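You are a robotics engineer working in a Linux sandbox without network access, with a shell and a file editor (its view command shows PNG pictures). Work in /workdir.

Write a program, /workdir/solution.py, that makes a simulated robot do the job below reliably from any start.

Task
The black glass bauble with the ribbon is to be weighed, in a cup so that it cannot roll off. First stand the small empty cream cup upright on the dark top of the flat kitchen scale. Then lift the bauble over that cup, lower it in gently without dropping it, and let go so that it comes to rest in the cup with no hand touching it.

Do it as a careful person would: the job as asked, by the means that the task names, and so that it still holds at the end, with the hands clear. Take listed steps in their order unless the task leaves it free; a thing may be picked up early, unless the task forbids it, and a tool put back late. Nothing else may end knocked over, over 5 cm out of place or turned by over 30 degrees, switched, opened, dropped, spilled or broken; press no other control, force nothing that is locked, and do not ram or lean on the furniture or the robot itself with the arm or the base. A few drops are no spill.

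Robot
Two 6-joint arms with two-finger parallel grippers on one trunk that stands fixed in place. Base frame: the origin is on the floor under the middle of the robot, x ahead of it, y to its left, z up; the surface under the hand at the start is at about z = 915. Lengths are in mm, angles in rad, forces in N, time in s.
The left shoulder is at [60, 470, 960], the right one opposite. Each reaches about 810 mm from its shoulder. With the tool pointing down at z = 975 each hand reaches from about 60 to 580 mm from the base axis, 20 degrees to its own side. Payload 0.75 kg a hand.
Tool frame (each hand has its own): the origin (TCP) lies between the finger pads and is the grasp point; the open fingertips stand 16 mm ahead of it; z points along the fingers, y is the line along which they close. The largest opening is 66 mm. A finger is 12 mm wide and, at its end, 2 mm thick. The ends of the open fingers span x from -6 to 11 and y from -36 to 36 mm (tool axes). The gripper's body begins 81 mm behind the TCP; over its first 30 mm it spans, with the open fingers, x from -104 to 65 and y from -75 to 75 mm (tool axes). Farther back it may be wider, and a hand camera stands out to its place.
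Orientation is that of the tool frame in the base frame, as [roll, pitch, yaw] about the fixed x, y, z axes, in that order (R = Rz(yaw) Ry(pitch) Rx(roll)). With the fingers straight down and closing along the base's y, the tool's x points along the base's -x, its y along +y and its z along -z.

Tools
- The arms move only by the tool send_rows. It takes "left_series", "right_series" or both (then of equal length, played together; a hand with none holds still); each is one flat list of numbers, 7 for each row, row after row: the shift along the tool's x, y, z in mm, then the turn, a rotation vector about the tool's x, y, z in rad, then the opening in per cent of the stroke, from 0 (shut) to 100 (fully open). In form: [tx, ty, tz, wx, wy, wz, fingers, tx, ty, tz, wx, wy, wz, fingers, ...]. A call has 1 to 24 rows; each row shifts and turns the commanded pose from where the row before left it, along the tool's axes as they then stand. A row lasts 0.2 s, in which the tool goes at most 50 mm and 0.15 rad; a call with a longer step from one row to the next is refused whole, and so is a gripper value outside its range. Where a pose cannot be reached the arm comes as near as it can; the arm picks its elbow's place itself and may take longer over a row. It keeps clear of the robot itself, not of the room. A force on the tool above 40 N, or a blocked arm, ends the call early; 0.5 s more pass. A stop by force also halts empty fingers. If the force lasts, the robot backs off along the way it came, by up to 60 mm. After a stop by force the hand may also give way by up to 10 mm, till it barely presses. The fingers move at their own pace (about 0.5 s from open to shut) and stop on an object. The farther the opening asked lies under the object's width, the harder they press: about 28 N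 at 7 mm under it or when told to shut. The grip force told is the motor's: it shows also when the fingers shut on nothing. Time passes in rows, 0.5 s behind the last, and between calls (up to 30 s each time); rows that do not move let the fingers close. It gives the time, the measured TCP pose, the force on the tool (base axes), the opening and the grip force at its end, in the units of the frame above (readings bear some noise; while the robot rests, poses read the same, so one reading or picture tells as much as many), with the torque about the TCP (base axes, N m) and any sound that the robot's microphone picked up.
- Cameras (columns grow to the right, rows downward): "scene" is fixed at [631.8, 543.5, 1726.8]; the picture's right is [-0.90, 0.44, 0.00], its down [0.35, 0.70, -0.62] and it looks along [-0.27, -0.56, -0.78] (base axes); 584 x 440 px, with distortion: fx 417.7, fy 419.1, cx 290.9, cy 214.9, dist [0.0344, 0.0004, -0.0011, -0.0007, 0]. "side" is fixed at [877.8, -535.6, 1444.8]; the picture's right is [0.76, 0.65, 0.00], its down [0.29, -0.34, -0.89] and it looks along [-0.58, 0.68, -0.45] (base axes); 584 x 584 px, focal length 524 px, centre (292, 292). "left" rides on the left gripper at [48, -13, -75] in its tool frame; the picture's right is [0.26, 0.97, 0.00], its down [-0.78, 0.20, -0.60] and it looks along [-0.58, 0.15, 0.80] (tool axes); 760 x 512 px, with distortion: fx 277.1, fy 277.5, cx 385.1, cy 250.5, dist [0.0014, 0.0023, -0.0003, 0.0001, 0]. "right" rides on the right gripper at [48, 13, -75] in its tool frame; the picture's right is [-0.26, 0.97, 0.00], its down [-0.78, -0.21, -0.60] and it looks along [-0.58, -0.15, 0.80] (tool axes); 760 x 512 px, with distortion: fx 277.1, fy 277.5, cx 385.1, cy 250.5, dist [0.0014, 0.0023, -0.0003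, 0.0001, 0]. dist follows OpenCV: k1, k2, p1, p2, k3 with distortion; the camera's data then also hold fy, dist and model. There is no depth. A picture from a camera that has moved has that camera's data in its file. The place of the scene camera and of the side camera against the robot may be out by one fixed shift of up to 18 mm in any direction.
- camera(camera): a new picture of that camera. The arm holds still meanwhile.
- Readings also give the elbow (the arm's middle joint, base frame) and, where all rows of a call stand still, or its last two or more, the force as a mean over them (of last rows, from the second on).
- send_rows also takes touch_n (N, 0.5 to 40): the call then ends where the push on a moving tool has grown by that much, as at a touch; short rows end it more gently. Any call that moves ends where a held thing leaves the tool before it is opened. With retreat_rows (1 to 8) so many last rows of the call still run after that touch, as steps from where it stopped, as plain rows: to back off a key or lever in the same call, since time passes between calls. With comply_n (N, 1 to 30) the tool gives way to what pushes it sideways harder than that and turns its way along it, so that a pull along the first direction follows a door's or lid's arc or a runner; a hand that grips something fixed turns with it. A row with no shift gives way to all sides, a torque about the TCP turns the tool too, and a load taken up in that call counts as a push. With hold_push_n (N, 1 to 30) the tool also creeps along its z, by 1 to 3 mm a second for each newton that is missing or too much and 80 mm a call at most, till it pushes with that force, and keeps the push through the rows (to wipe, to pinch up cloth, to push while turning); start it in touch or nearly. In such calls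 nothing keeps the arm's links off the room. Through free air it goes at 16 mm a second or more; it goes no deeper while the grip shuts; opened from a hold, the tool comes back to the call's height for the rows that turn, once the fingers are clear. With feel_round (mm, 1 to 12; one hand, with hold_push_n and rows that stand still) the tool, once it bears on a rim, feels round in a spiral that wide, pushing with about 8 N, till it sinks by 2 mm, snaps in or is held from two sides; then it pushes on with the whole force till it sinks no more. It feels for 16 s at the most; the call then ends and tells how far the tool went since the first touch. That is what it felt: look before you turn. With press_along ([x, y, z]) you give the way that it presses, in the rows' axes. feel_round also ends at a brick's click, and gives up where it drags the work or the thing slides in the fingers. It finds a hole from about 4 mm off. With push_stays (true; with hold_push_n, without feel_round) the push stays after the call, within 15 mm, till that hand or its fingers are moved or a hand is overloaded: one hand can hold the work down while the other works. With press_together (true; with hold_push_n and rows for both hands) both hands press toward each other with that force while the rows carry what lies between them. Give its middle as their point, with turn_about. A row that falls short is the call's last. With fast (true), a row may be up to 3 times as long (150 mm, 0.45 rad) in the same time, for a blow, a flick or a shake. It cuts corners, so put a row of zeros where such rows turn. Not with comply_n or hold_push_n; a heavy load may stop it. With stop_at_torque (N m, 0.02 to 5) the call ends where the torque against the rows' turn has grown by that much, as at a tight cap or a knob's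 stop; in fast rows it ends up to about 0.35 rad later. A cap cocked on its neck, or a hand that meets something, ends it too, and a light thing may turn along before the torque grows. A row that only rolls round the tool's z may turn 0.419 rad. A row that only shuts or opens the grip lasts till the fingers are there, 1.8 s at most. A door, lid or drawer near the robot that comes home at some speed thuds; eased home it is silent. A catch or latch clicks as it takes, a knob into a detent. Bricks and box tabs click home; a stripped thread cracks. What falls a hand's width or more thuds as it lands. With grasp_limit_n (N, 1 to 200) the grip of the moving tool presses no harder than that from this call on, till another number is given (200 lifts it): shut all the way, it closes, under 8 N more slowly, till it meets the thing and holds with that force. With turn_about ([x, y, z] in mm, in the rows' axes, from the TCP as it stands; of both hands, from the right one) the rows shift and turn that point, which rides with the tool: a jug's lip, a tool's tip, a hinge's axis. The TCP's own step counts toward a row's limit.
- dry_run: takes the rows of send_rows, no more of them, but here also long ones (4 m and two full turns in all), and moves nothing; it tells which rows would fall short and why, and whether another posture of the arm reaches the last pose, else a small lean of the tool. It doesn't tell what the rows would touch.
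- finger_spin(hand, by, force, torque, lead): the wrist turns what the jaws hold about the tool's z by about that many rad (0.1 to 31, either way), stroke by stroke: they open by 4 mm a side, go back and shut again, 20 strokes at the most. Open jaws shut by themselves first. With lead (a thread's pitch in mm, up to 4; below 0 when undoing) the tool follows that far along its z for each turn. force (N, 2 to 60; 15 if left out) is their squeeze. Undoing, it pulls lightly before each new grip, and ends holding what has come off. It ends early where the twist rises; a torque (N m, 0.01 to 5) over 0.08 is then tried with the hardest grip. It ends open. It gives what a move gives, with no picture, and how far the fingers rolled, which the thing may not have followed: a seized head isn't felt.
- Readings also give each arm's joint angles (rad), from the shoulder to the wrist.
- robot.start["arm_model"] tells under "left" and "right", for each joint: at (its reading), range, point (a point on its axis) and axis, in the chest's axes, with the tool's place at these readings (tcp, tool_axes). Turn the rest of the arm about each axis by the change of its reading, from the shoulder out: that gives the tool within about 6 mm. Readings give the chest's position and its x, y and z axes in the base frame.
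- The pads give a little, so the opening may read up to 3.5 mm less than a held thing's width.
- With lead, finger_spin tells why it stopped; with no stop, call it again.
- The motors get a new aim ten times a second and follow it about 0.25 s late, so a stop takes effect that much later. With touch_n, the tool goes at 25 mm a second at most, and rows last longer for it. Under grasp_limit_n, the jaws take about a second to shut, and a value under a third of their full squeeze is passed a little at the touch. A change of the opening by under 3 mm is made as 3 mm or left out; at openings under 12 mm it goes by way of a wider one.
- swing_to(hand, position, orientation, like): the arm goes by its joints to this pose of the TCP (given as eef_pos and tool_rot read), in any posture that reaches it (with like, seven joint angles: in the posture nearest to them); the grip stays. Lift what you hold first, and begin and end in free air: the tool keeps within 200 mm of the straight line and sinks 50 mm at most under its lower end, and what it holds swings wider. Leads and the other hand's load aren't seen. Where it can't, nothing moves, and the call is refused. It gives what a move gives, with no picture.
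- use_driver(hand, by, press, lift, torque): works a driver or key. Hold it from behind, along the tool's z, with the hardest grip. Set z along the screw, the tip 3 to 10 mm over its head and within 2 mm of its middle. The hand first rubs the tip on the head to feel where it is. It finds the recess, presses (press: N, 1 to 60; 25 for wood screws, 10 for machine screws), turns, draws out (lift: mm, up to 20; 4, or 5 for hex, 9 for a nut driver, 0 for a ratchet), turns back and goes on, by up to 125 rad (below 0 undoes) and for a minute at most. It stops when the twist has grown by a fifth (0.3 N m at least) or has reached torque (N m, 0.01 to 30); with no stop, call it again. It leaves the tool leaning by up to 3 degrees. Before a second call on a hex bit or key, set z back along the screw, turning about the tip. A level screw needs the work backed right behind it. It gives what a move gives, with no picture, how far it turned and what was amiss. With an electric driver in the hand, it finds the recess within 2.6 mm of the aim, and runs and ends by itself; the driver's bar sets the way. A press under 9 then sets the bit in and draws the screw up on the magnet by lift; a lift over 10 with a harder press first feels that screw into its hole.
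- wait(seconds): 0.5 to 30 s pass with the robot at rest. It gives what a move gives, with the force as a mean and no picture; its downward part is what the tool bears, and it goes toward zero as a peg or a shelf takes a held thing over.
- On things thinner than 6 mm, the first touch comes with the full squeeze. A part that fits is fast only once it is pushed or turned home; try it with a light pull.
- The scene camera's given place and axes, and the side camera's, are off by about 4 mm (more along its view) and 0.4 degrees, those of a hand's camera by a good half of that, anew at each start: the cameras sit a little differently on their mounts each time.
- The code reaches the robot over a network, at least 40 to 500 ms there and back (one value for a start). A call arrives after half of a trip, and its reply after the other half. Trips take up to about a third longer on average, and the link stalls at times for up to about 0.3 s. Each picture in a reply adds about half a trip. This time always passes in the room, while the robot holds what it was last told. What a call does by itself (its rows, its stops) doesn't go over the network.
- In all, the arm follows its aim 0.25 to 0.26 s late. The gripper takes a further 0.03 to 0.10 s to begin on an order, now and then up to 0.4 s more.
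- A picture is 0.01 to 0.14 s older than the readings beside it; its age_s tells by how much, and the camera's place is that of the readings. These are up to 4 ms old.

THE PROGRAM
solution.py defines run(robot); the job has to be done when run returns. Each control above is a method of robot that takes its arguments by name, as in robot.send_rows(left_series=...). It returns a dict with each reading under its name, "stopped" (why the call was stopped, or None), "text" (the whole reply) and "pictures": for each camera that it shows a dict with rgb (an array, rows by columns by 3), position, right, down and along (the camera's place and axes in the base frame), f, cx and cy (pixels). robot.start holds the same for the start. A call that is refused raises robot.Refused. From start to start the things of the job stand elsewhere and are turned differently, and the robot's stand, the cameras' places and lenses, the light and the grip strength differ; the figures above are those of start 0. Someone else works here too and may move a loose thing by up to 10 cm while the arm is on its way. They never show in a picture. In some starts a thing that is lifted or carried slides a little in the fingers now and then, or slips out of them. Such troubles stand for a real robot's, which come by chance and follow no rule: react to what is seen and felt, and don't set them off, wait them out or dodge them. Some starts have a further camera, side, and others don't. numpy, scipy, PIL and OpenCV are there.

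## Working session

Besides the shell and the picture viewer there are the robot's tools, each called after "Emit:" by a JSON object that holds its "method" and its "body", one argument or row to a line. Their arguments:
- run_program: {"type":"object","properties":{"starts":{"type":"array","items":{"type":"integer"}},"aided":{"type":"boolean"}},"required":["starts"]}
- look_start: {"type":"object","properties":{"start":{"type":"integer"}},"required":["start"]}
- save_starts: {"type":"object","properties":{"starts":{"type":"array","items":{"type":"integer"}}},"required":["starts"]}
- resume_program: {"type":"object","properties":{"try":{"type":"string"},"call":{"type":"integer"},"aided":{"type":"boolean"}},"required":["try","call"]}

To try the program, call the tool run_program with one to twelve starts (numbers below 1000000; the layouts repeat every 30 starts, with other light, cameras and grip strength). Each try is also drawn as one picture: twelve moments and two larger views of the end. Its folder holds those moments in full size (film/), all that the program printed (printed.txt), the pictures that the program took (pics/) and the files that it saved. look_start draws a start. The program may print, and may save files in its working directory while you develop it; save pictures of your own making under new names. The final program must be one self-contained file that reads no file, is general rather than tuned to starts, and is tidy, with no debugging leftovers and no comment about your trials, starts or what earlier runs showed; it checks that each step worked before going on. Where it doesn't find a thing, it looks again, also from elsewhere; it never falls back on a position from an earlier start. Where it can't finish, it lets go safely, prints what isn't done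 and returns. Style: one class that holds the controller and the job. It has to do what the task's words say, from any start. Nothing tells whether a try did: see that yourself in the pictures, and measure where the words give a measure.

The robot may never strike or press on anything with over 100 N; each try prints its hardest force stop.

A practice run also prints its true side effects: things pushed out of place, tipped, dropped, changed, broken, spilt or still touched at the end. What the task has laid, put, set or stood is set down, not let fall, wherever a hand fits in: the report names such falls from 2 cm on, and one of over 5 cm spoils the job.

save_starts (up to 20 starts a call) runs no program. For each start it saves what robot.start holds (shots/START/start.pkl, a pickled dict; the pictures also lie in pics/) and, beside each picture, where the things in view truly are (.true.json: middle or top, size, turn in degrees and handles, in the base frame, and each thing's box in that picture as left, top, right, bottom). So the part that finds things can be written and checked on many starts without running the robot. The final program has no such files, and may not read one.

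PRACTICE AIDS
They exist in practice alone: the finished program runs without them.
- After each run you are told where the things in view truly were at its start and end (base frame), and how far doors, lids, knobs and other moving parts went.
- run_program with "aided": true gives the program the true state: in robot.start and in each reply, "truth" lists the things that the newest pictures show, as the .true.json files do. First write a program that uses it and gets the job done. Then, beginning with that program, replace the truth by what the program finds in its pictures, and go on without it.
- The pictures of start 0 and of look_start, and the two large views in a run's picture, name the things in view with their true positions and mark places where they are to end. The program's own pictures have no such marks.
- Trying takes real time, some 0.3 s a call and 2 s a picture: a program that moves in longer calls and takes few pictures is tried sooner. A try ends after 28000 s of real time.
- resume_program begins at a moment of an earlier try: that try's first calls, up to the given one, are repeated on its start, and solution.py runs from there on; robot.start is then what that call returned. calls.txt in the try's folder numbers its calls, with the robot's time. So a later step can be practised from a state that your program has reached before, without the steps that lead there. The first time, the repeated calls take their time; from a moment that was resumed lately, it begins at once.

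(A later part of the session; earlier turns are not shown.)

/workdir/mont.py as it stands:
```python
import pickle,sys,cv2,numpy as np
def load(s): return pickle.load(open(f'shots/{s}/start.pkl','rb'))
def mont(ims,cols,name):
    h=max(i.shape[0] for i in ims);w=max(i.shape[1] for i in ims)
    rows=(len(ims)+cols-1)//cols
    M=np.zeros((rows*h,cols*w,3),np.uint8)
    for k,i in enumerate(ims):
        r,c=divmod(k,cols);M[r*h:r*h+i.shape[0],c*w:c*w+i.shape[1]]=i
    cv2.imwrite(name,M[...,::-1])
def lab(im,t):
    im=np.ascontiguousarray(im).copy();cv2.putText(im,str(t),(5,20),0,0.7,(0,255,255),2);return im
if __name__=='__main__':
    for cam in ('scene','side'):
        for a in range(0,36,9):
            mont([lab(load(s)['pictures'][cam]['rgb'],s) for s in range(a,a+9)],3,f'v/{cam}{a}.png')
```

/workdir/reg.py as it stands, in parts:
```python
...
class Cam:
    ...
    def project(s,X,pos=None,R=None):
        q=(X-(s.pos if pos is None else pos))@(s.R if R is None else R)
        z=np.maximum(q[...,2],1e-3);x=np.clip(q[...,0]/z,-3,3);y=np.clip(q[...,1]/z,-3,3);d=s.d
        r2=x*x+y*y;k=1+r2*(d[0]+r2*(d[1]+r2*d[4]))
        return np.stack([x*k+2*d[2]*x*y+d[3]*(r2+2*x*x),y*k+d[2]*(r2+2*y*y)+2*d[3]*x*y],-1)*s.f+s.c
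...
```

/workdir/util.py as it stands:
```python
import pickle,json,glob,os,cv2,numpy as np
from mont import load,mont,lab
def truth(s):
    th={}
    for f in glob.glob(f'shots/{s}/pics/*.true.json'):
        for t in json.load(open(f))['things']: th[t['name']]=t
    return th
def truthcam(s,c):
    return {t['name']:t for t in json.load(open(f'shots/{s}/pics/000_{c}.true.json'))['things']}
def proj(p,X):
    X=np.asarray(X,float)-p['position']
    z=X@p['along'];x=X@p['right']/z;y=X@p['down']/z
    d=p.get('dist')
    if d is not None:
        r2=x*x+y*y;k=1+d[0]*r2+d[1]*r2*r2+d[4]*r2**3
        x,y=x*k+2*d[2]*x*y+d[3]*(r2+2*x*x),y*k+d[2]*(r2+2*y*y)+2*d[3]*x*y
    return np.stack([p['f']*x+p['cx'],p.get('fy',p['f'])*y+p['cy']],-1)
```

```bash
cd /workdir
cat > t5.py <<'E'
from util import *
ims={'tasting cup':[], 'glass bauble':[]}
for s in range(80):
    st=load(s);T=truthcam(s,'scene');p=st['pictures']['scene']
    if 'side' not in st['pictures']:print(s,'no side')
    for n in ims:
        t=T.get(n)
        if not t or 'box' not in t: print(s,n,'not in scene');continue
        b=t['box'];cx,cy=(b[0]+b[2])//2,(b[1]+b[3])//2;r=int(max(b[2]-b[0],b[3]-b[1])*.7)
        im=np.pad(p['rgb'],((100,100),(100,100),(0,0)))[cy+100-r:cy+100+r,cx+100-r:cx+100+r]
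        ims[n].append(lab(cv2.resize(im,(140,140),interpolation=cv2.INTER_CUBIC),s))
mont(ims['tasting cup'][:72],12,'v/a.png');mont(ims['glass bauble'][:72],12,'v/b.png')
E
python3 t5.py
```

```text
(no output)
```

View /workdir/v/a.png

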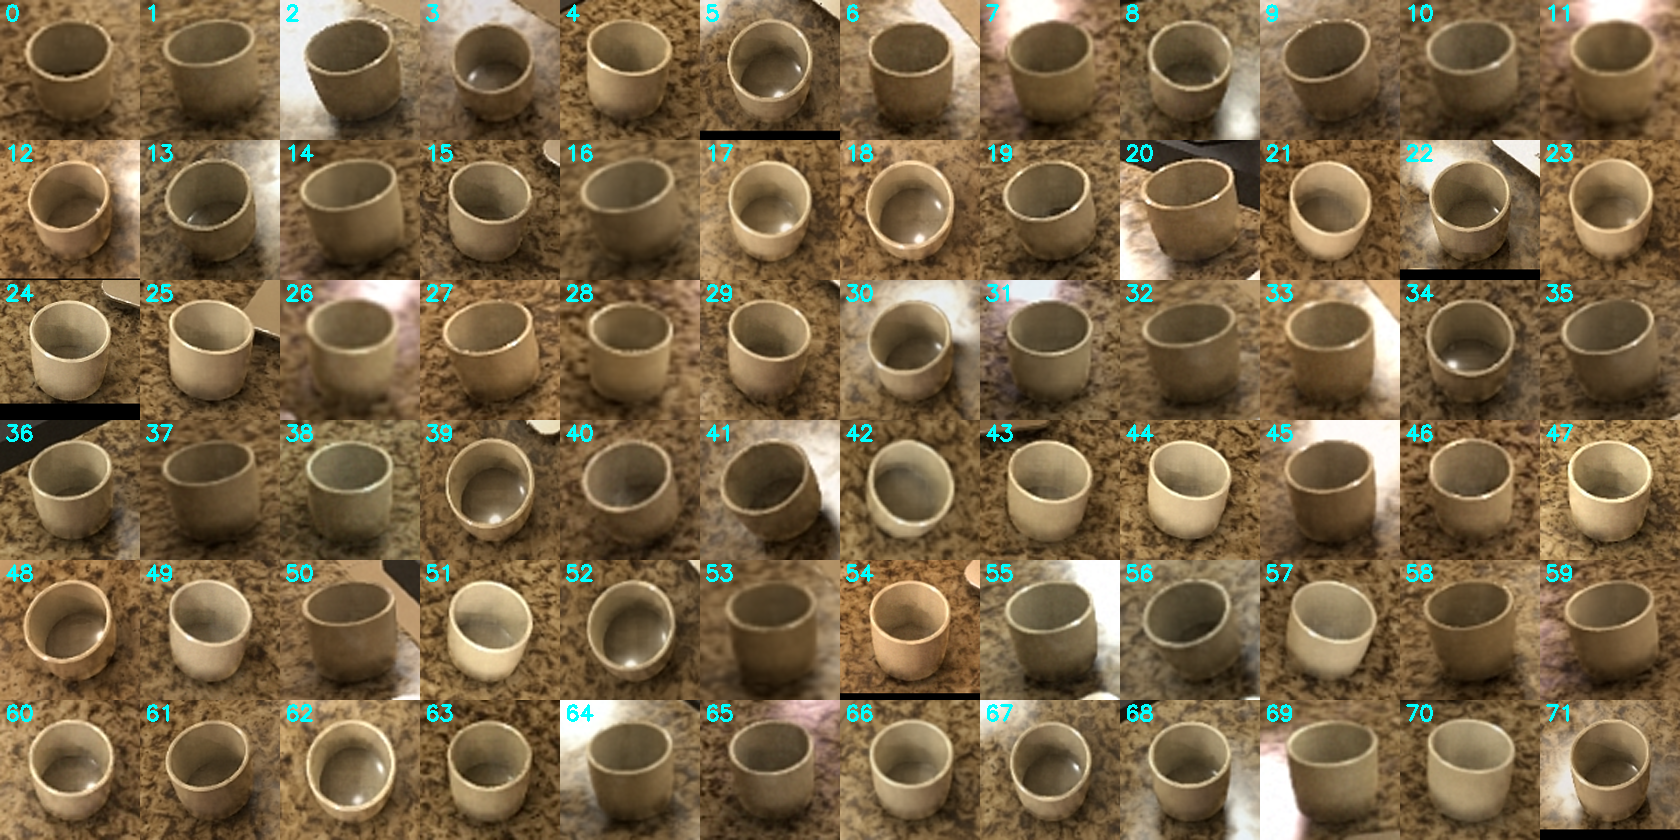

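View /workdir/v/b.png

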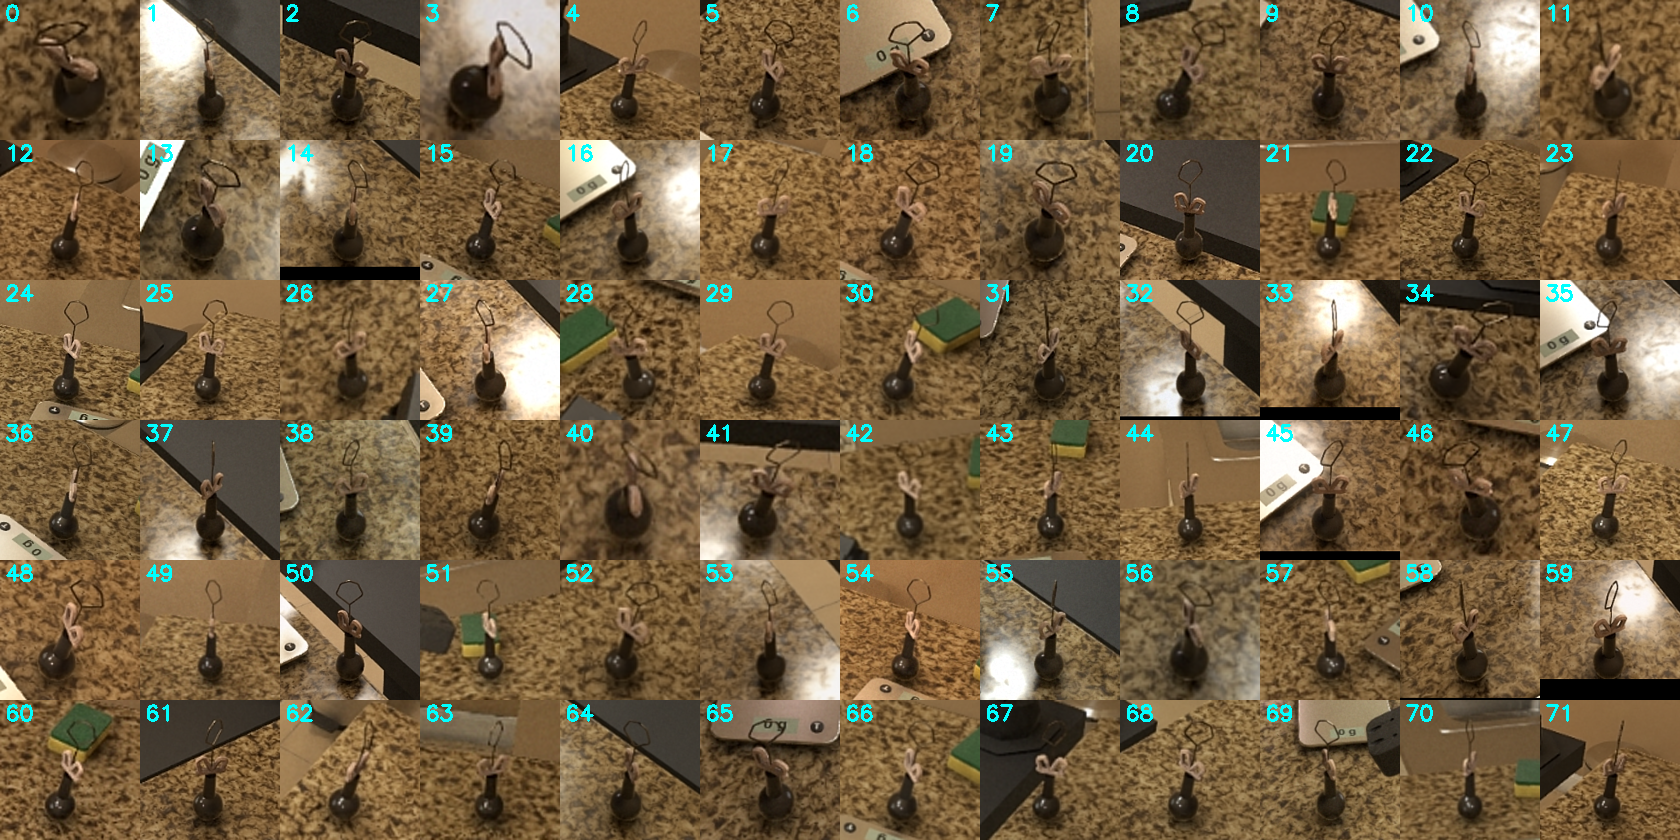

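```bash
cd /workdir; cat > t6.py <<'E'
from reg import *
ims=[]
for s,c in ((18,'scene'),(2,'side'),(17,'scene'),(13,'scene')):
    cam=Cam(load(s)['pictures'][c]);P=np.array(truth(s)['kitchen scale']['centre'])+[0,0,9]
    K=2;a,b=np.meshgrid(np.arange(-110*K,110*K)/K,np.arange(-135*K,135*K)/K)
    X=P+np.stack([-a,b,0*a],-1)
    im=cv2.remap(cam.rgb,cam.project(X).astype(np.float32),None,cv2.INTER_CUBIC)
    for x in range(0,220,10):
        for y in range(5,270,10):cv2.circle(im,(x*K,y*K),1,(0,255,0) if (x-110)%50 and (y-135)%50 else (255,0,0),-1)
    ims.append(im)
mont(ims,4,'v/a.png')
E
python3 t6.py
```

```text
(no output)
```

View /workdir/v/a.png

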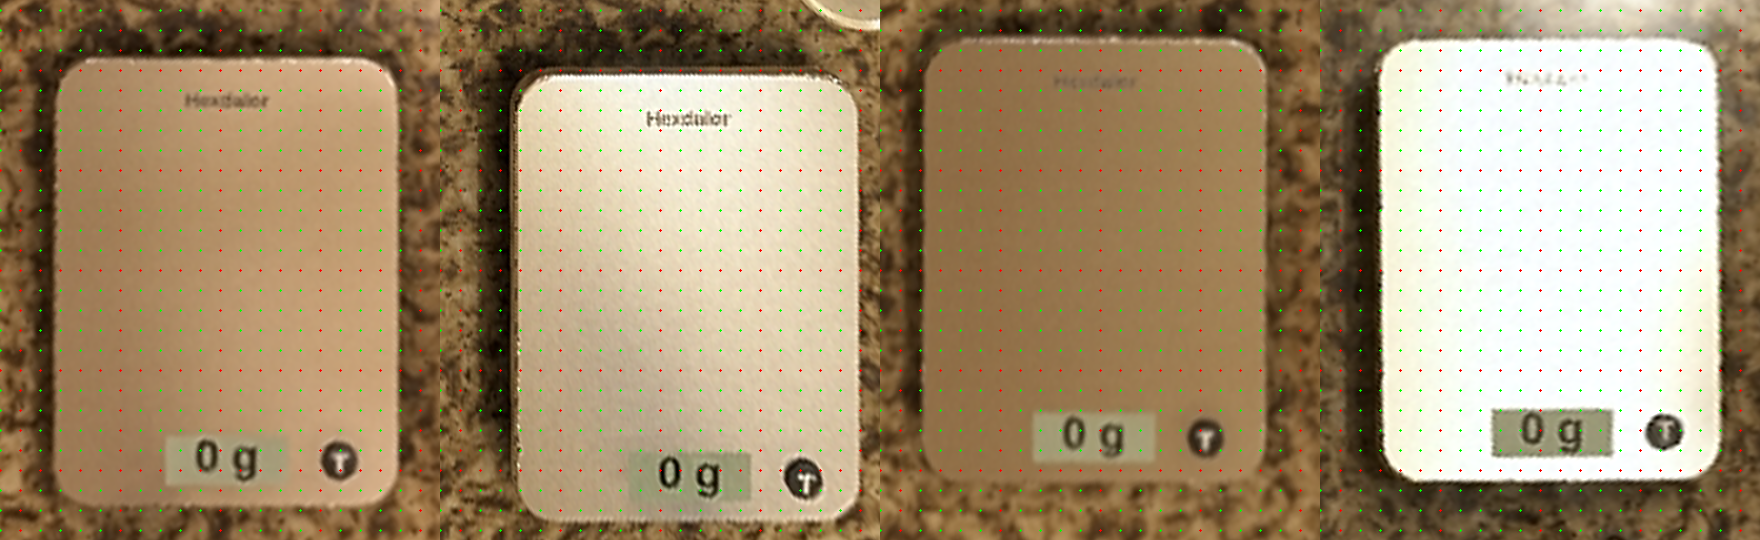

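```bash
cd /workdir; cat > vis.py <<'E'
from types import SimpleNamespace

import cv2
import numpy as np
from scipy.optimize import least_squares
from scipy.spatial.transform import Rotation

UP = np.array([0.0, 0.0, 1.0])
COUNTER = 915.0
CUP_RADIUS, CUP_HEIGHT, CUP_WALL = 39.5, 66.0, 3.6
BALL_RADIUS = 22.5
SCALE_HALF, SCALE_HEIGHT = np.array([85.0, 110.0]), 18.0
MAP_CELL, MAP_ORIGIN, MAP_SHAPE = 2.0, np.array([150.0, -750.0]), (450, 750)


def unit(v):
    return v / np.maximum(np.linalg.norm(v, axis=-1, keepdims=True), 1e-9)


def make_view(picture):
    """A picture freed of distortion, as log brightness and tints, with its camera."""
    matrix = np.array([[picture["f"], 0, picture["cx"]],
                       [0, picture.get("fy", picture["f"]), picture["cy"]], [0, 0, 1]], float)
    rgb = np.asarray(picture["rgb"], np.float32)
    maps = cv2.initUndistortRectifyMap(matrix, np.array(picture.get("dist", np.zeros(5)), float),
                                       None, matrix, rgb.shape[1::-1], cv2.CV_32FC1)
    rgb = cv2.remap(rgb, *maps, cv2.INTER_CUBIC, borderMode=cv2.BORDER_REPLICATE)
    red, green, blue = cv2.split(np.log(np.maximum(rgb, 0) + 12))
    warmth, pink = red - blue, red - green
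    u, _, vt = np.linalg.svd(np.c_[picture["right"], picture["down"], picture["along"]])
    return SimpleNamespace(
        matrix=matrix, f=matrix[0, 0], pos=np.array(picture["position"], float), axes=u @ vt,
        layers={"light": 0.35 * red + 0.5 * green + 0.15 * blue, "warmth": warmth, "pink": pink},
        blurred={})


def project(view, points):
    q = (points - view.pos) @ (view.axes @ view.matrix.T)
    return q[..., :2] / np.maximum(q[..., 2:], 1.0)


def sample(view, pixels, blur, layer="light"):
    """Values at these pixels; not-a-number outside the picture."""
    key = layer, round(2 * np.log2(max(blur, 0.5)))
    if key not in view.blurred:
        view.blurred[key] = cv2.GaussianBlur(view.layers[layer], (0, 0), 2 ** (key[1] / 2))
    grid = np.clip(pixels, -9, 9999).astype(np.float32).reshape(len(pixels), -1, 2)
    return cv2.remap(view.blurred[key], grid, None, cv2.INTER_LINEAR,
                     borderValue=np.nan).reshape(pixels.shape[:-1])


def across(view, curve, offsets, blur, layer="light"):
    """Values beside each point of a curve, at offsets in pixels, positive away from its middle."""
    pixels = project(view, curve)
    normal = unit(np.gradient(pixels, axis=1))[..., ::-1] * [1, -1]
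    turn = np.sum((pixels - pixels.mean(1, keepdims=True)) * normal, (1, 2))
    normal *= np.where(turn < 0, -1, 1)[:, None, None]
    return [sample(view, pixels + normal * np.reshape(o, (-1, 1, 1)), blur, layer) for o in offsets]


def share(values):
    """Mean for each candidate, in which what is out of view counts as nothing."""
    return np.nan_to_num(values).reshape(len(values), -1).mean(1)


def evenness(values, tolerance):
    return share(1 / (1 + (np.diff(values, axis=-1) / tolerance) ** 2))


def facing(view, foot, axis):
    """Unit vectors across an axis: toward the camera, and sideways."""
    side = unit(np.cross(axis, view.pos - foot))
    return np.cross(side, axis)[:, None], side[:, None]


def zoom(view, points):
    """Pixels to a millimetre at these points."""
    return view.f / np.maximum((points - view.pos) @ view.axes[:, 2], 40)


def cup_cues(view, foot, axis=UP):
    front, side = facing(view, foot, axis)
    k = zoom(view, foot + 50 * axis)
    blur = 0.7 * np.median(k)

    def arc(radius, height, angles):
        return (foot + height * axis)[:, None] + radius * (
            np.cos(angles)[:, None] * front + np.sin(angles)[:, None] * side)

    whole = np.linspace(-3.08, 3.08, 48)
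    width = np.maximum(3.2 * k, 1.8)
    lip = arc(CUP_RADIUS - CUP_WALL / 2, CUP_HEIGHT, whole)
    inner, top, outer, hollow = across(view, lip, [-width, 0 * width, width, -2 * width], blur)
    wall = np.stack([project(view, arc(CUP_RADIUS, h, np.linspace(-1.2, 1.2, 17))) for h in (22, 34, 46)], 1)
    wall_light = sample(view, wall, blur)
    body = cup_outline(view, foot, axis)
    within, beyond = across(view, body, [-0.7 * width, 0.7 * width], blur)
    mouth = project(view, arc(15, CUP_HEIGHT, whole[::4]))
    tint = share(sample(view, mouth, 2 * blur, "pink")) - share(sample(view, project(view, lip), blur, "pink"))
    return np.stack([
        share(np.tanh((top - inner) / 0.1)), share(np.tanh((top - outer) / 0.1)),
        share(np.tanh(np.abs(within - beyond) / 0.25)),
        evenness(hollow, 0.05), evenness(top, 0.08), evenness(wall_light, 0.05), evenness(within, 0.05),
        evenness(beyond, 0.05), evenness(sample(view, mouth, blur), 0.08),
        np.minimum(np.abs(tint) / 0.15, 1),
        np.tanh((share(wall_light) - share(top)) / 0.5)], 1)


CUP_PROFILE = np.array([[39.5, 60], [39.6, 52], [39.7, 44], [39.7, 36], [39.5, 28], [39, 20], [37.8, 13]])


def cup_outline(view, foot, axis):
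    """The cup's two flanks and the near edge of its foot, as one curve."""
    front, side = facing(view, foot, axis)
    away = np.sum((view.pos - foot)[:, None] * front, -1)
    graze = np.arccos(np.clip(CUP_RADIUS / away, 0, 0.9))
    n = len(CUP_PROFILE)
    bend = np.linspace(-0.85, 0.85, 15)
    angles = graze * np.r_[-np.ones(n), bend, np.ones(n)]
    radius = np.r_[CUP_PROFILE[:, 0], 34 + 3 * bend ** 4, CUP_PROFILE[::-1, 0]]
    height = np.r_[CUP_PROFILE[:, 1], 4 + 6 * bend ** 4, CUP_PROFILE[::-1, 1]]
    return foot[:, None] + height[:, None] * axis + radius[:, None] * (
        np.cos(angles)[..., None] * front + np.sin(angles)[..., None] * side)


def bauble_outline(view, foot, axis):
    """The edge of the ball and the two edges of the neck, as one curve."""
    centre = foot + BALL_RADIUS * axis
    sight = centre - view.pos
    _, side = facing(view, centre, axis)
    down = np.cross(unit(sight)[:, None], side)
    down *= -np.sign(np.sum(down * axis, -1, keepdims=True))
    swell = 1 / np.sqrt(np.maximum(1 - BALL_RADIUS ** 2 / np.sum(sight ** 2, -1), 0.5))[:, None, None]
    angles = np.linspace(-2.55, 2.55, 32)[:, None]
    ball = centre[:, None] + BALL_RADIUS * swell * (np.cos(angles) * down + np.sin(angles) * side)
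    heights = np.linspace(50, 80, 7)[:, None]
    spine, half = foot[:, None] + heights * axis, (10.6 - heights / 40) * side
    return np.concatenate([(spine - half)[:, ::-1], ball, spine + half], 1)


def bauble_cues(view, foot, axis=UP):
    k = zoom(view, foot + 30 * axis)
    blur = 0.7 * np.median(k)
    width = np.maximum(3 * k, 1.5)
    curve = bauble_outline(view, foot, axis)
    deep, within, beyond, far = across(view, curve, [-3.5 * width, -width, width, 3.5 * width], blur)
    ball = slice(7, 39)
    neck = np.r_[0:7, 39:46]
    grey, warm = across(view, curve, [-1.5 * width, 2.5 * width], 1.5 * blur, "warmth")
    step = np.tanh((beyond - within) / 0.3)
    spine = sample(view, project(view, foot[:, None] + np.linspace(40, 72, 8)[:, None] * axis), blur)
    bow = sample(view, project(view, foot[:, None] + np.linspace(90, 106, 5)[:, None] * axis), blur)
    return np.stack([
        share(step[:, ball]), share(step[:, neck]),
        share(np.tanh((far - deep)[:, ball] / 0.4)),
        share(np.tanh((warm - grey) / 0.15)),
        evenness(within[:, ball], 0.08), evenness(deep[:, ball], 0.06), evenness(spine, 0.06),
        evenness(far[:, ball], 0.06),
        share(np.tanh((bow - np.mean(spine, 1, keepdims=True)) / 0.4))], 1)


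def on_scale(place, points):
    """Points of the scale's top, given across it and toward its display, for places (x, y, z, yaw)."""
    cos, sin = np.cos(place[:, 3:]), np.sin(place[:, 3:])
    a, b = np.asarray(points, float).T
    return place[:, None, :3] + np.stack([a * cos - b * sin, a * sin + b * cos, SCALE_HEIGHT + 0 * a * cos], -1)


def scale_outline():
    corner = 19
    angles = np.linspace(0, np.pi / 2, 4)
    a, b = SCALE_HALF - corner
    quarter = np.r_[np.c_[np.full(7, a + corner), np.linspace(6, b - 12, 7)],
                    np.c_[a + corner * np.cos(angles), b + corner * np.sin(angles)],
                    np.c_[np.linspace(a - 12, 6, 5), np.full(5, b + corner)]]
    half = np.r_[quarter, quarter[::-1] * [-1, 1]]
    return np.r_[half, -half]


def scale_cues(view, place):
    k = zoom(view, place[:, :3])
    blur = 0.7 * np.median(k)
    edge = scale_outline()
    width = np.maximum(1.8 * k, 1.2)
    within, beyond = across(view, on_scale(place, edge), [-width, width], blur)
    at = lambda points: sample(view, project(view, on_scale(place, points)), blur)
    marks = at([[-55, 80], [-49, 87], [-55, 94], [-61, 87]])
    around = at([[-55, 68], [-38, 87], [-55, 103], [-73, 87]])
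    return np.stack([
        share(np.tanh(np.abs(within - beyond) / 0.25)),
        evenness(within, 0.05), evenness(at(edge * (1 - 9 / SCALE_HALF)), 0.04), evenness(at(edge * 0.5), 0.03),
        evenness(at(edge * (1 + 10 / SCALE_HALF)), 0.05),
        share(np.tanh(np.abs(around - marks) / 0.25)),
        evenness(at(np.c_[np.linspace(-20, 20, 9), np.full(9, 87)]), 0.05)], 1)


def in_batches(function, places):
    return np.concatenate([function(places[i:i + 3000]) for i in range(0, len(places), 3000)])


def climb(score, place, spread, rounds=6):
    """The best place near a first guess, by ever finer clouds of trials."""
    random = np.random.default_rng(0)
    free = np.flatnonzero(spread)
    count = 25 * len(free) ** 2
    shape = np.diag(np.asarray(spread, float)[free] ** 2)
    for _ in range(rounds):
        trials = np.tile(place, (count, 1))
        trials[1:, free] += random.multivariate_normal(np.zeros(len(free)), shape, count - 1)
        values = score(trials)
        best = np.argsort(-values)[:count // 10]
        place = trials[best[0]]
        steps = (trials[best] - place)[:, free]
        shape = 0.1 * shape + steps.T @ steps / len(steps)
    return place, values[best[0]]


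def peaks(places, values, apart, count):
    chosen = []
    values = values.copy()
    while len(chosen) < count and values.max() > -np.inf:
        chosen.append(places[values.argmax()])
        values[np.linalg.norm(places[:, :2] - chosen[-1][:2], axis=1) < apart] = -np.inf
    return chosen
E
cat > feat.py <<'E'
from util import *
from vis import *
import sys,time
name=sys.argv[1]
key={'cup':'tasting cup','bauble':'glass bauble'}[name]
cues={'cup':cup_cues,'bauble':bauble_cues}[name]
W={'cup':np.array([1.5,.7,.7,.7,.3,1,.5,-.7,.3,-.7,0]),'bauble':np.array([1.5,.7,1,.7,.5,.5,.3,-1,.5])}[name]
if len(sys.argv)>2:W=np.array(eval(sys.argv[2]))
out=[]
g=np.stack(np.meshgrid(np.arange(220,800,6.),np.arange(-650,650,6.),[915.],indexing='ij'),-1).reshape(-1,3)
for s in range(80):
    st=load(s);T=np.array(truth(s)[key]['centre'][:2])
    for c in('scene','side'):
        v=make_view(st['pictures'][c]);h,w=v.layers['light'].shape
        u=project(v,g+[0,0,30]);G=g[(u>0).all(1)&(u[:,0]<w)&(u[:,1]<h)]
        sc=lambda P:cues(v,P)@W
        pk=[climb(sc,p,[3,3,0],3) for p in peaks(G,in_batches(sc,G),25,12)]
        P=np.array([p for p,_ in pk]);F=np.array([cues(v,p[None])[0] for p in P]);d=np.linalg.norm(P[:,:2]-T,axis=1)
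        out.append((s,c,P,F,d))
pickle.dump(out,open(f'feat_{name}.pkl','wb'))
E
cat > ev.py <<'E'
import pickle,sys,numpy as np
from scipy.optimize import minimize
np.set_printoptions(precision=2,suppress=True,linewidth=150)
out=pickle.load(open(f'feat_{sys.argv[1]}.pkl','rb'));W=np.array(eval(sys.argv[2]))
def rep(W):
    for cam in('scene','side'):
        R=[]
        for s,c,P,F,d in out:
            if c!=cam:continue
            v=F@W;pos=v[d<55].max() if (d<55).any() else -9;neg=v[d>=55].max()
            R.append((pos-neg,s,pos,neg,*P[d>=55][v[d>=55].argmax()][:2]))
        R=np.array(sorted(R));print(cam,'pos pct',np.percentile(R[:,2],[0,5,50]),'neg pct',np.percentile(R[:,3],[50,95,100]));print(R[:5])
rep(W)
X=[];Y=[]
for s,c,P,F,d in out:
    if (d<55).any():X.append(F[d<55][(F[d<55]@W).argmax()]);Y.append(1)
    X+=list(F[d>=70]);Y+=[0]*int((d>=70).sum())
X=np.array(X);Y=np.array(Y);print('pos',X[Y==1].mean(0),X[Y==1].std(0));print('neg',X[Y==0].mean(0),X[Y==0].std(0))
f=lambda w:np.sum(np.logaddexp(0,-(2*Y-1)*(X@w[1:]+w[0])))+0.03*np.sum(w[1:]**2)
w=minimize(f,np.zeros(X.shape[1]+1)).x;print('fit',w,w[1:]/np.abs(w[1:]).sum()*8);rep(w[1:]/np.abs(w[1:]).sum()*8)
E
export OMP_NUM_THREADS=1 OPENBLAS_NUM_THREADS=1; time (python3 feat.py cup & python3 feat.py bauble; wait); python3 ev.py cup "[1.5,.7,.7,.7,.3,1,.5,-.7,.3,-.7,0]"; python3 ev.py bauble "[1.5,.7,1,.7,.5,.5,.3,-1,.5]"
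```

```text
scene pos pct [-9.   -9.    3.71] neg pct [2.7  3.53 3.73]
[[ -12.09   21.     -9.      3.09  425.12  231.1 ]
 [ -11.68   67.     -9.      2.68  529.83 -124.12]
 [ -11.66   29.     -9.      2.66  628.34   79.48]
 [ -11.6    30.     -9.      2.6   600.8    44.49]
 [ -11.56   36.     -9.      2.56  215.37  568.47]]
side pos pct [-9.    3.43  3.93] neg pct [2.8  3.59 3.79]
[[ -11.73   28.     -9.      2.73  599.64  251.07]
 [ -11.68   52.     -9.      2.68  592.87 -141.6 ]
 [  -1.28    1.      2.29    3.58  597.55 -523.05]
 [  -0.19   56.      3.43    3.62  564.99 -627.68]
 [  -0.17   51.      3.46    3.63  581.63 -611.5 ]]
pos [ 0.96  0.79  0.71  0.74  0.75  0.52  0.44  0.24  0.7   0.26 -0.76] [0.07 0.24 0.14 0.09 0.08 0.08 0.07 0.07 0.16 0.11 0.1 ]
neg [ 0.15  0.08  0.35  0.91  0.92  0.83  0.71  0.51  0.91  0.05 -0.1 ] [0.22 0.13 0.14 0.12 0.1  0.16 0.18 0.17 0.14 0.07 0.31]
fit [-14.92   8.05   4.25   7.17   7.34 -10.93  -0.69   3.1   -1.2    4.08   3.51  -1.18] [ 1.25  0.66  1.11  1.14 -1.7  -0.11  0.48 -0.19  0.63  0.54 -0.18]
scene pos pct [-9.   -9.    2.87] neg pct [1.24 2.15 2.38]
[[ -10.69   21.     -9.      1.69  425.12  231.1 ]
 [ -10.34   36.     -9.      1.34  280.85  388.02]
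 [ -10.16   30.     -9.      1.16  217.16  549.36]
 [ -10.09   29.     -9.      1.09  401.36  538.37]
 [ -10.08   67.     -9.      1.08  529.83 -124.12]]
side pos pct [-9.    2.37  3.05] neg pct [1.51 2.15 2.57]
[[ -10.4    28.     -9.      1.4   599.64  251.07]
 [ -10.38   52.     -9.      1.38  583.9   504.45]
 [  -1.4     1.      1.18    2.57  448.1  -379.24]
 [   0.29   51.      2.65    2.37  581.63 -611.5 ]
 [   0.36   56.      2.6     2.24  564.99 -627.68]]
scene pos pct [2.15 2.97 3.77] neg pct [2.56 2.87 3.17]
[[  -0.38   20.      2.15    2.52  284.42 -352.43]
 [   0.08    0.      2.84    2.76  635.05 -546.69]
 [   0.12    3.      2.97    2.86  380.39  -36.92]
 [   0.13    6.      2.73    2.61  664.2  -620.52]
 [   0.31   40.      2.81    2.5   578.42 -272.93]]
side pos pct [2.14 3.02 3.88] neg pct [2.44 3.8  4.29]
[[  -0.95   72.      3.33    4.29  446.13  331.68]
 [  -0.62   30.      3.27    3.89  627.99  379.97]
 [  -0.39   59.      3.73    4.12  449.98  444.64]
 [  -0.36   38.      3.88    4.24  396.42  447.79]
 [  -0.06   20.      2.14    2.21  510.79 -124.99]]
pos [0.82 0.88 0.8  0.07 0.58 0.62 0.75 0.26 0.9 ] [0.13 0.17 0.11 0.33 0.11 0.09 0.11 0.08 0.11]
neg [0.39 0.2  0.56 0.07 0.62 0.7  0.67 0.39 0.7 ] [0.12 0.22 0.16 0.24 0.14 0.18 0.19 0.12 0.31]
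fit [-11.66  10.02   5.72   3.64   0.24  -1.15   0.61   1.58 -11.61   1.86] [ 2.2   1.26  0.8   0.05 -0.25  0.13  0.35 -2.55  0.41]
scene pos pct [1.62 2.76 3.45] neg pct [1.77 2.13 2.3 ]
[[  -0.17    0.      1.96    2.13  778.93 -540.41]
 [  -0.07   40.      1.87    1.94  776.6  -546.59]
 [   0.38   20.      1.62    1.24  299.73  560.22]
 [   0.4     6.      2.3     1.9   682.8  -575.82]
 [   0.71   11.      2.82    2.1   317.84 -567.25]]
side pos pct [1.61 2.6  3.74] neg pct [1.7  3.3  4.01]
[[  -1.41   72.      2.61    4.01  446.13  331.68]
 [  -0.53   30.      2.91    3.44  627.99  379.97]
 [  -0.51   59.      3.29    3.8   449.98  444.64]
 [  -0.22   38.      3.39    3.61  396.42  447.79]
 [   0.2    50.      1.61    1.41  411.2  -207.71]]
real	3m9.642s
user	5m8.190s
sys	0m5.699s
```

```bash
cd /workdir; sed -i 's/np.minimum(np.abs(tint) \/ 0.15, 1),/np.clip(-tint \/ 0.15, -1, 1),/' vis.py; sed -i 's/800,6\./800,4./; s/650,6\./650,4./; s/d=np.linalg.norm(P\[:,:2\]-T,axis=1)/d=np.linalg.norm(project(v,P)-project(v,np.r_[T,915]),axis=1)\/zoom(v,P)*55\/35/' feat.py
cat > neg.py <<'E'
from util import *
from vis import *
import sys
out=pickle.load(open(f'feat_{sys.argv[1]}.pkl','rb'));W=np.array(eval(sys.argv[2]))
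np.set_printoptions(precision=2,suppress=True,linewidth=150)
R=[]
for s,c,P,F,d in out:
    for p,f,e in zip(P,F,d):R.append((f@W,s,c,p,e,f))
N=sorted([r for r in R if r[4]>=55],key=lambda r:-r[0])[:24]
ims=[]
for v,s,c,p,e,f in N:
    pic=load(s)['pictures'][c];u=proj(pic,p+[0,0,35]).astype(int)
    im=np.pad(pic['rgb'],((100,100),(100,100),(0,0)))[u[1]+60:u[1]+140,u[0]+60:u[0]+140]
    ims.append(lab(cv2.resize(im,(140,140)),f'{s}{c[1]} {v:.1f}'))
for n in N[:8]:print(n[1],n[2],n[5])
mont(ims,12,f'v/{sys.argv[1]}.png')
E
export OMP_NUM_THREADS=1 OPENBLAS_NUM_THREADS=1; WC="[3,1,1,1,-1,.5,.5,-.5,.5,-1,0]"; WB="[2.2,1.2,.8,0,0,.3,.4,-2.2,.5]"; time (python3 feat.py cup $WC & python3 feat.py bauble $WB; wait); python3 ev.py cup $WC; python3 ev.py bauble $WB; python3 neg.py cup $WC; python3 neg.py bauble $WB; python3 -c "
import cv2,numpy as np
cv2.imwrite('v/a.png',np.vstack([cv2.imread('v/cup.png'),cv2.imread('v/bauble.png')]))"
```

```text
scene pos pct [4.3  4.81 5.38] neg pct [3.06 4.27 4.64]
[[   0.44   26.      4.86    4.42  582.42 -593.64]
 [   0.76    6.      4.94    4.19  625.86 -452.76]
 [   0.79   33.      5.22    4.43  644.29 -441.33]
 [   0.83   69.      5.48    4.64  575.59 -521.98]
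 [   0.95   31.      5.21    4.27  579.5  -463.43]]
side pos pct [4.63 4.96 5.51] neg pct [3.22 4.2  4.49]
[[   0.5    51.      4.85    4.34  581.68 -611.45]
 [   0.71   56.      4.98    4.27  565.67 -628.45]
 [   0.91    1.      5.1     4.19  598.13 -524.27]
 [   0.95   60.      5.44    4.49  579.56 -425.19]
 [   1.18   44.      5.46    4.28  567.1  -470.79]]
pos [ 0.97  0.81  0.72  0.74  0.74  0.51  0.43  0.26  0.69 -0.28 -0.76] [0.04 0.23 0.14 0.1  0.08 0.08 0.07 0.07 0.17 0.11 0.1 ]
neg [ 0.52  0.07  0.43  0.52  0.54  0.42  0.37  0.31  0.51 -0.27  0.14] [0.15 0.21 0.13 0.17 0.15 0.18 0.15 0.14 0.19 0.28 0.48]
fit [-24.29  10.4    4.51   6.24   5.05  -4.4    3.     3.48  -1.4    4.04  -8.82  -3.13] [ 1.53  0.66  0.92  0.74 -0.65  0.44  0.51 -0.21  0.59 -1.29 -0.46]
scene pos pct [3.57 3.86 4.24] neg pct [2.7  3.3  3.67]
[[   0.45   26.      3.9     3.45  582.42 -593.64]
 [   0.6    69.      4.28    3.67  575.59 -521.98]
 [   0.61   11.      3.91    3.3   749.71 -647.46]
 [   0.79   33.      4.24    3.45  644.29 -441.33]
 [   0.9     0.      4.25    3.35  582.89 -384.37]]
side pos pct [3.63 3.89 4.32] neg pct [2.68 3.27 3.43]
[[   0.48   51.      3.92    3.43  581.68 -611.45]
 [   0.64   56.      3.99    3.35  565.67 -628.45]
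 [   0.87   35.      4.17    3.3   430.62 -183.71]
 [   0.88   30.      3.68    2.81  582.97  560.87]
 [   0.92   60.      4.32    3.4   579.56 -425.19]]
scene pos pct [2.21 3.08 3.92] neg pct [2.25 2.61 2.96]
[[  -0.19   40.      2.22    2.41  786.63 -537.34]
 [   0.08    0.      2.6     2.52  778.95 -540.7 ]
 [   0.34    6.      2.67    2.33  682.9  -575.86]
 [   0.37   20.      2.21    1.84  299.36  561.59]
 [   0.72   31.      3.1     2.38  377.43   83.09]]
side pos pct [2.03 2.98 4.19] neg pct [2.11 2.52 2.69]
[[   0.14   50.      2.03    1.89  408.62 -192.23]
 [   0.2    20.      2.34    2.14  420.09 -183.69]
 [   0.38   15.      2.77    2.39  524.43  -16.83]
 [   0.39   36.      2.52    2.13  645.67  211.26]
 [   0.81   18.      2.99    2.17  357.54 -492.03]]
pos [0.83 0.89 0.8  0.02 0.56 0.6  0.74 0.24 0.9 ] [0.13 0.14 0.12 0.33 0.12 0.09 0.11 0.07 0.12]
neg [ 0.41  0.35  0.47 -0.14  0.46  0.53  0.56  0.29  0.71] [0.12 0.23 0.21 0.21 0.13 0.17 0.2  0.1  0.29]
fit [-14.54   9.39   8.47   6.07   0.98  -1.77  -0.96   3.69 -12.12   1.88] [ 1.66  1.5   1.07  0.17 -0.31 -0.17  0.65 -2.14  0.33]
scene pos pct [2.01 2.73 3.48] neg pct [1.84 2.3  2.69]
[[   0.18   40.      2.08    1.9   786.63 -537.34]
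 [   0.23    0.      2.42    2.2   778.95 -540.7 ]
 [   0.49    6.      2.41    1.92  439.09  -87.45]
 [   0.66   11.      2.82    2.16  318.37 -566.95]
 [   0.69   20.      2.01    1.33  416.03 -162.31]]
side pos pct [1.88 2.69 3.84] neg pct [1.81 2.27 2.47]
[[   0.26   50.      1.88    1.62  408.62 -192.23]
 [   0.34   20.      2.17    1.83  420.09 -183.69]
 [   0.45   15.      2.57    2.12  524.43  -16.83]
 [   0.52   36.      2.21    1.69  645.67  211.26]
 [   0.83   18.      2.7     1.87  357.54 -492.03]]
69 scene [ 0.97  0.69  0.62  0.72  0.96  0.49  0.34  0.3   0.6  -0.11 -0.94]
60 side [ 0.98  0.68  0.52  0.73  0.92  0.53  0.38  0.2   0.53  0.07 -0.92]
33 scene [ 0.97  0.6   0.57  0.72  0.94  0.41  0.34  0.27  0.63 -0.   -0.94]
26 scene [ 0.94  0.76  0.48  0.71  0.92  0.4   0.32  0.29  0.52 -0.09 -0.93]
51 side [ 0.87  0.83  0.76  0.51  0.88  0.49  0.37  0.31  0.77  0.14 -0.96]
59 scene [ 0.97  0.59  0.56  0.72  0.93  0.42  0.36  0.27  0.52  0.07 -0.96]
44 side [ 0.97  0.73  0.59  0.66  0.94  0.5   0.29  0.2   0.54  0.25 -0.96]
56 side [ 0.9   0.8   0.67  0.55  0.96  0.44  0.4   0.31  0.77  0.15 -0.97]
38 scene [ 0.5   0.68  0.77 -0.26  0.47  0.49  0.6   0.2   0.91]
44 scene [ 0.56  0.84  0.66 -0.15  0.61  0.92  0.91  0.5   0.98]
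72 scene [ 0.52  0.62  0.75 -0.19  0.54  0.82  0.96  0.33  0.59]
64 side [ 0.55  0.51  0.58 -0.11  0.32  0.4   0.73  0.21  0.87]
57 side [0.7  0.69 0.91 0.58 0.73 0.82 0.74 0.64 0.82]
3 scene [ 0.69  0.29  0.87 -0.43  0.72  0.77  0.82  0.45  0.99]
10 scene [ 0.53  0.81  0.5  -0.4   0.45  0.35  0.45  0.31  0.93]
53 scene [ 0.54  0.64  0.73 -0.19  0.64  0.61  0.66  0.36  0.81]
real	4m48.829s
user	8m7.384s
sys	0m6.256s
```

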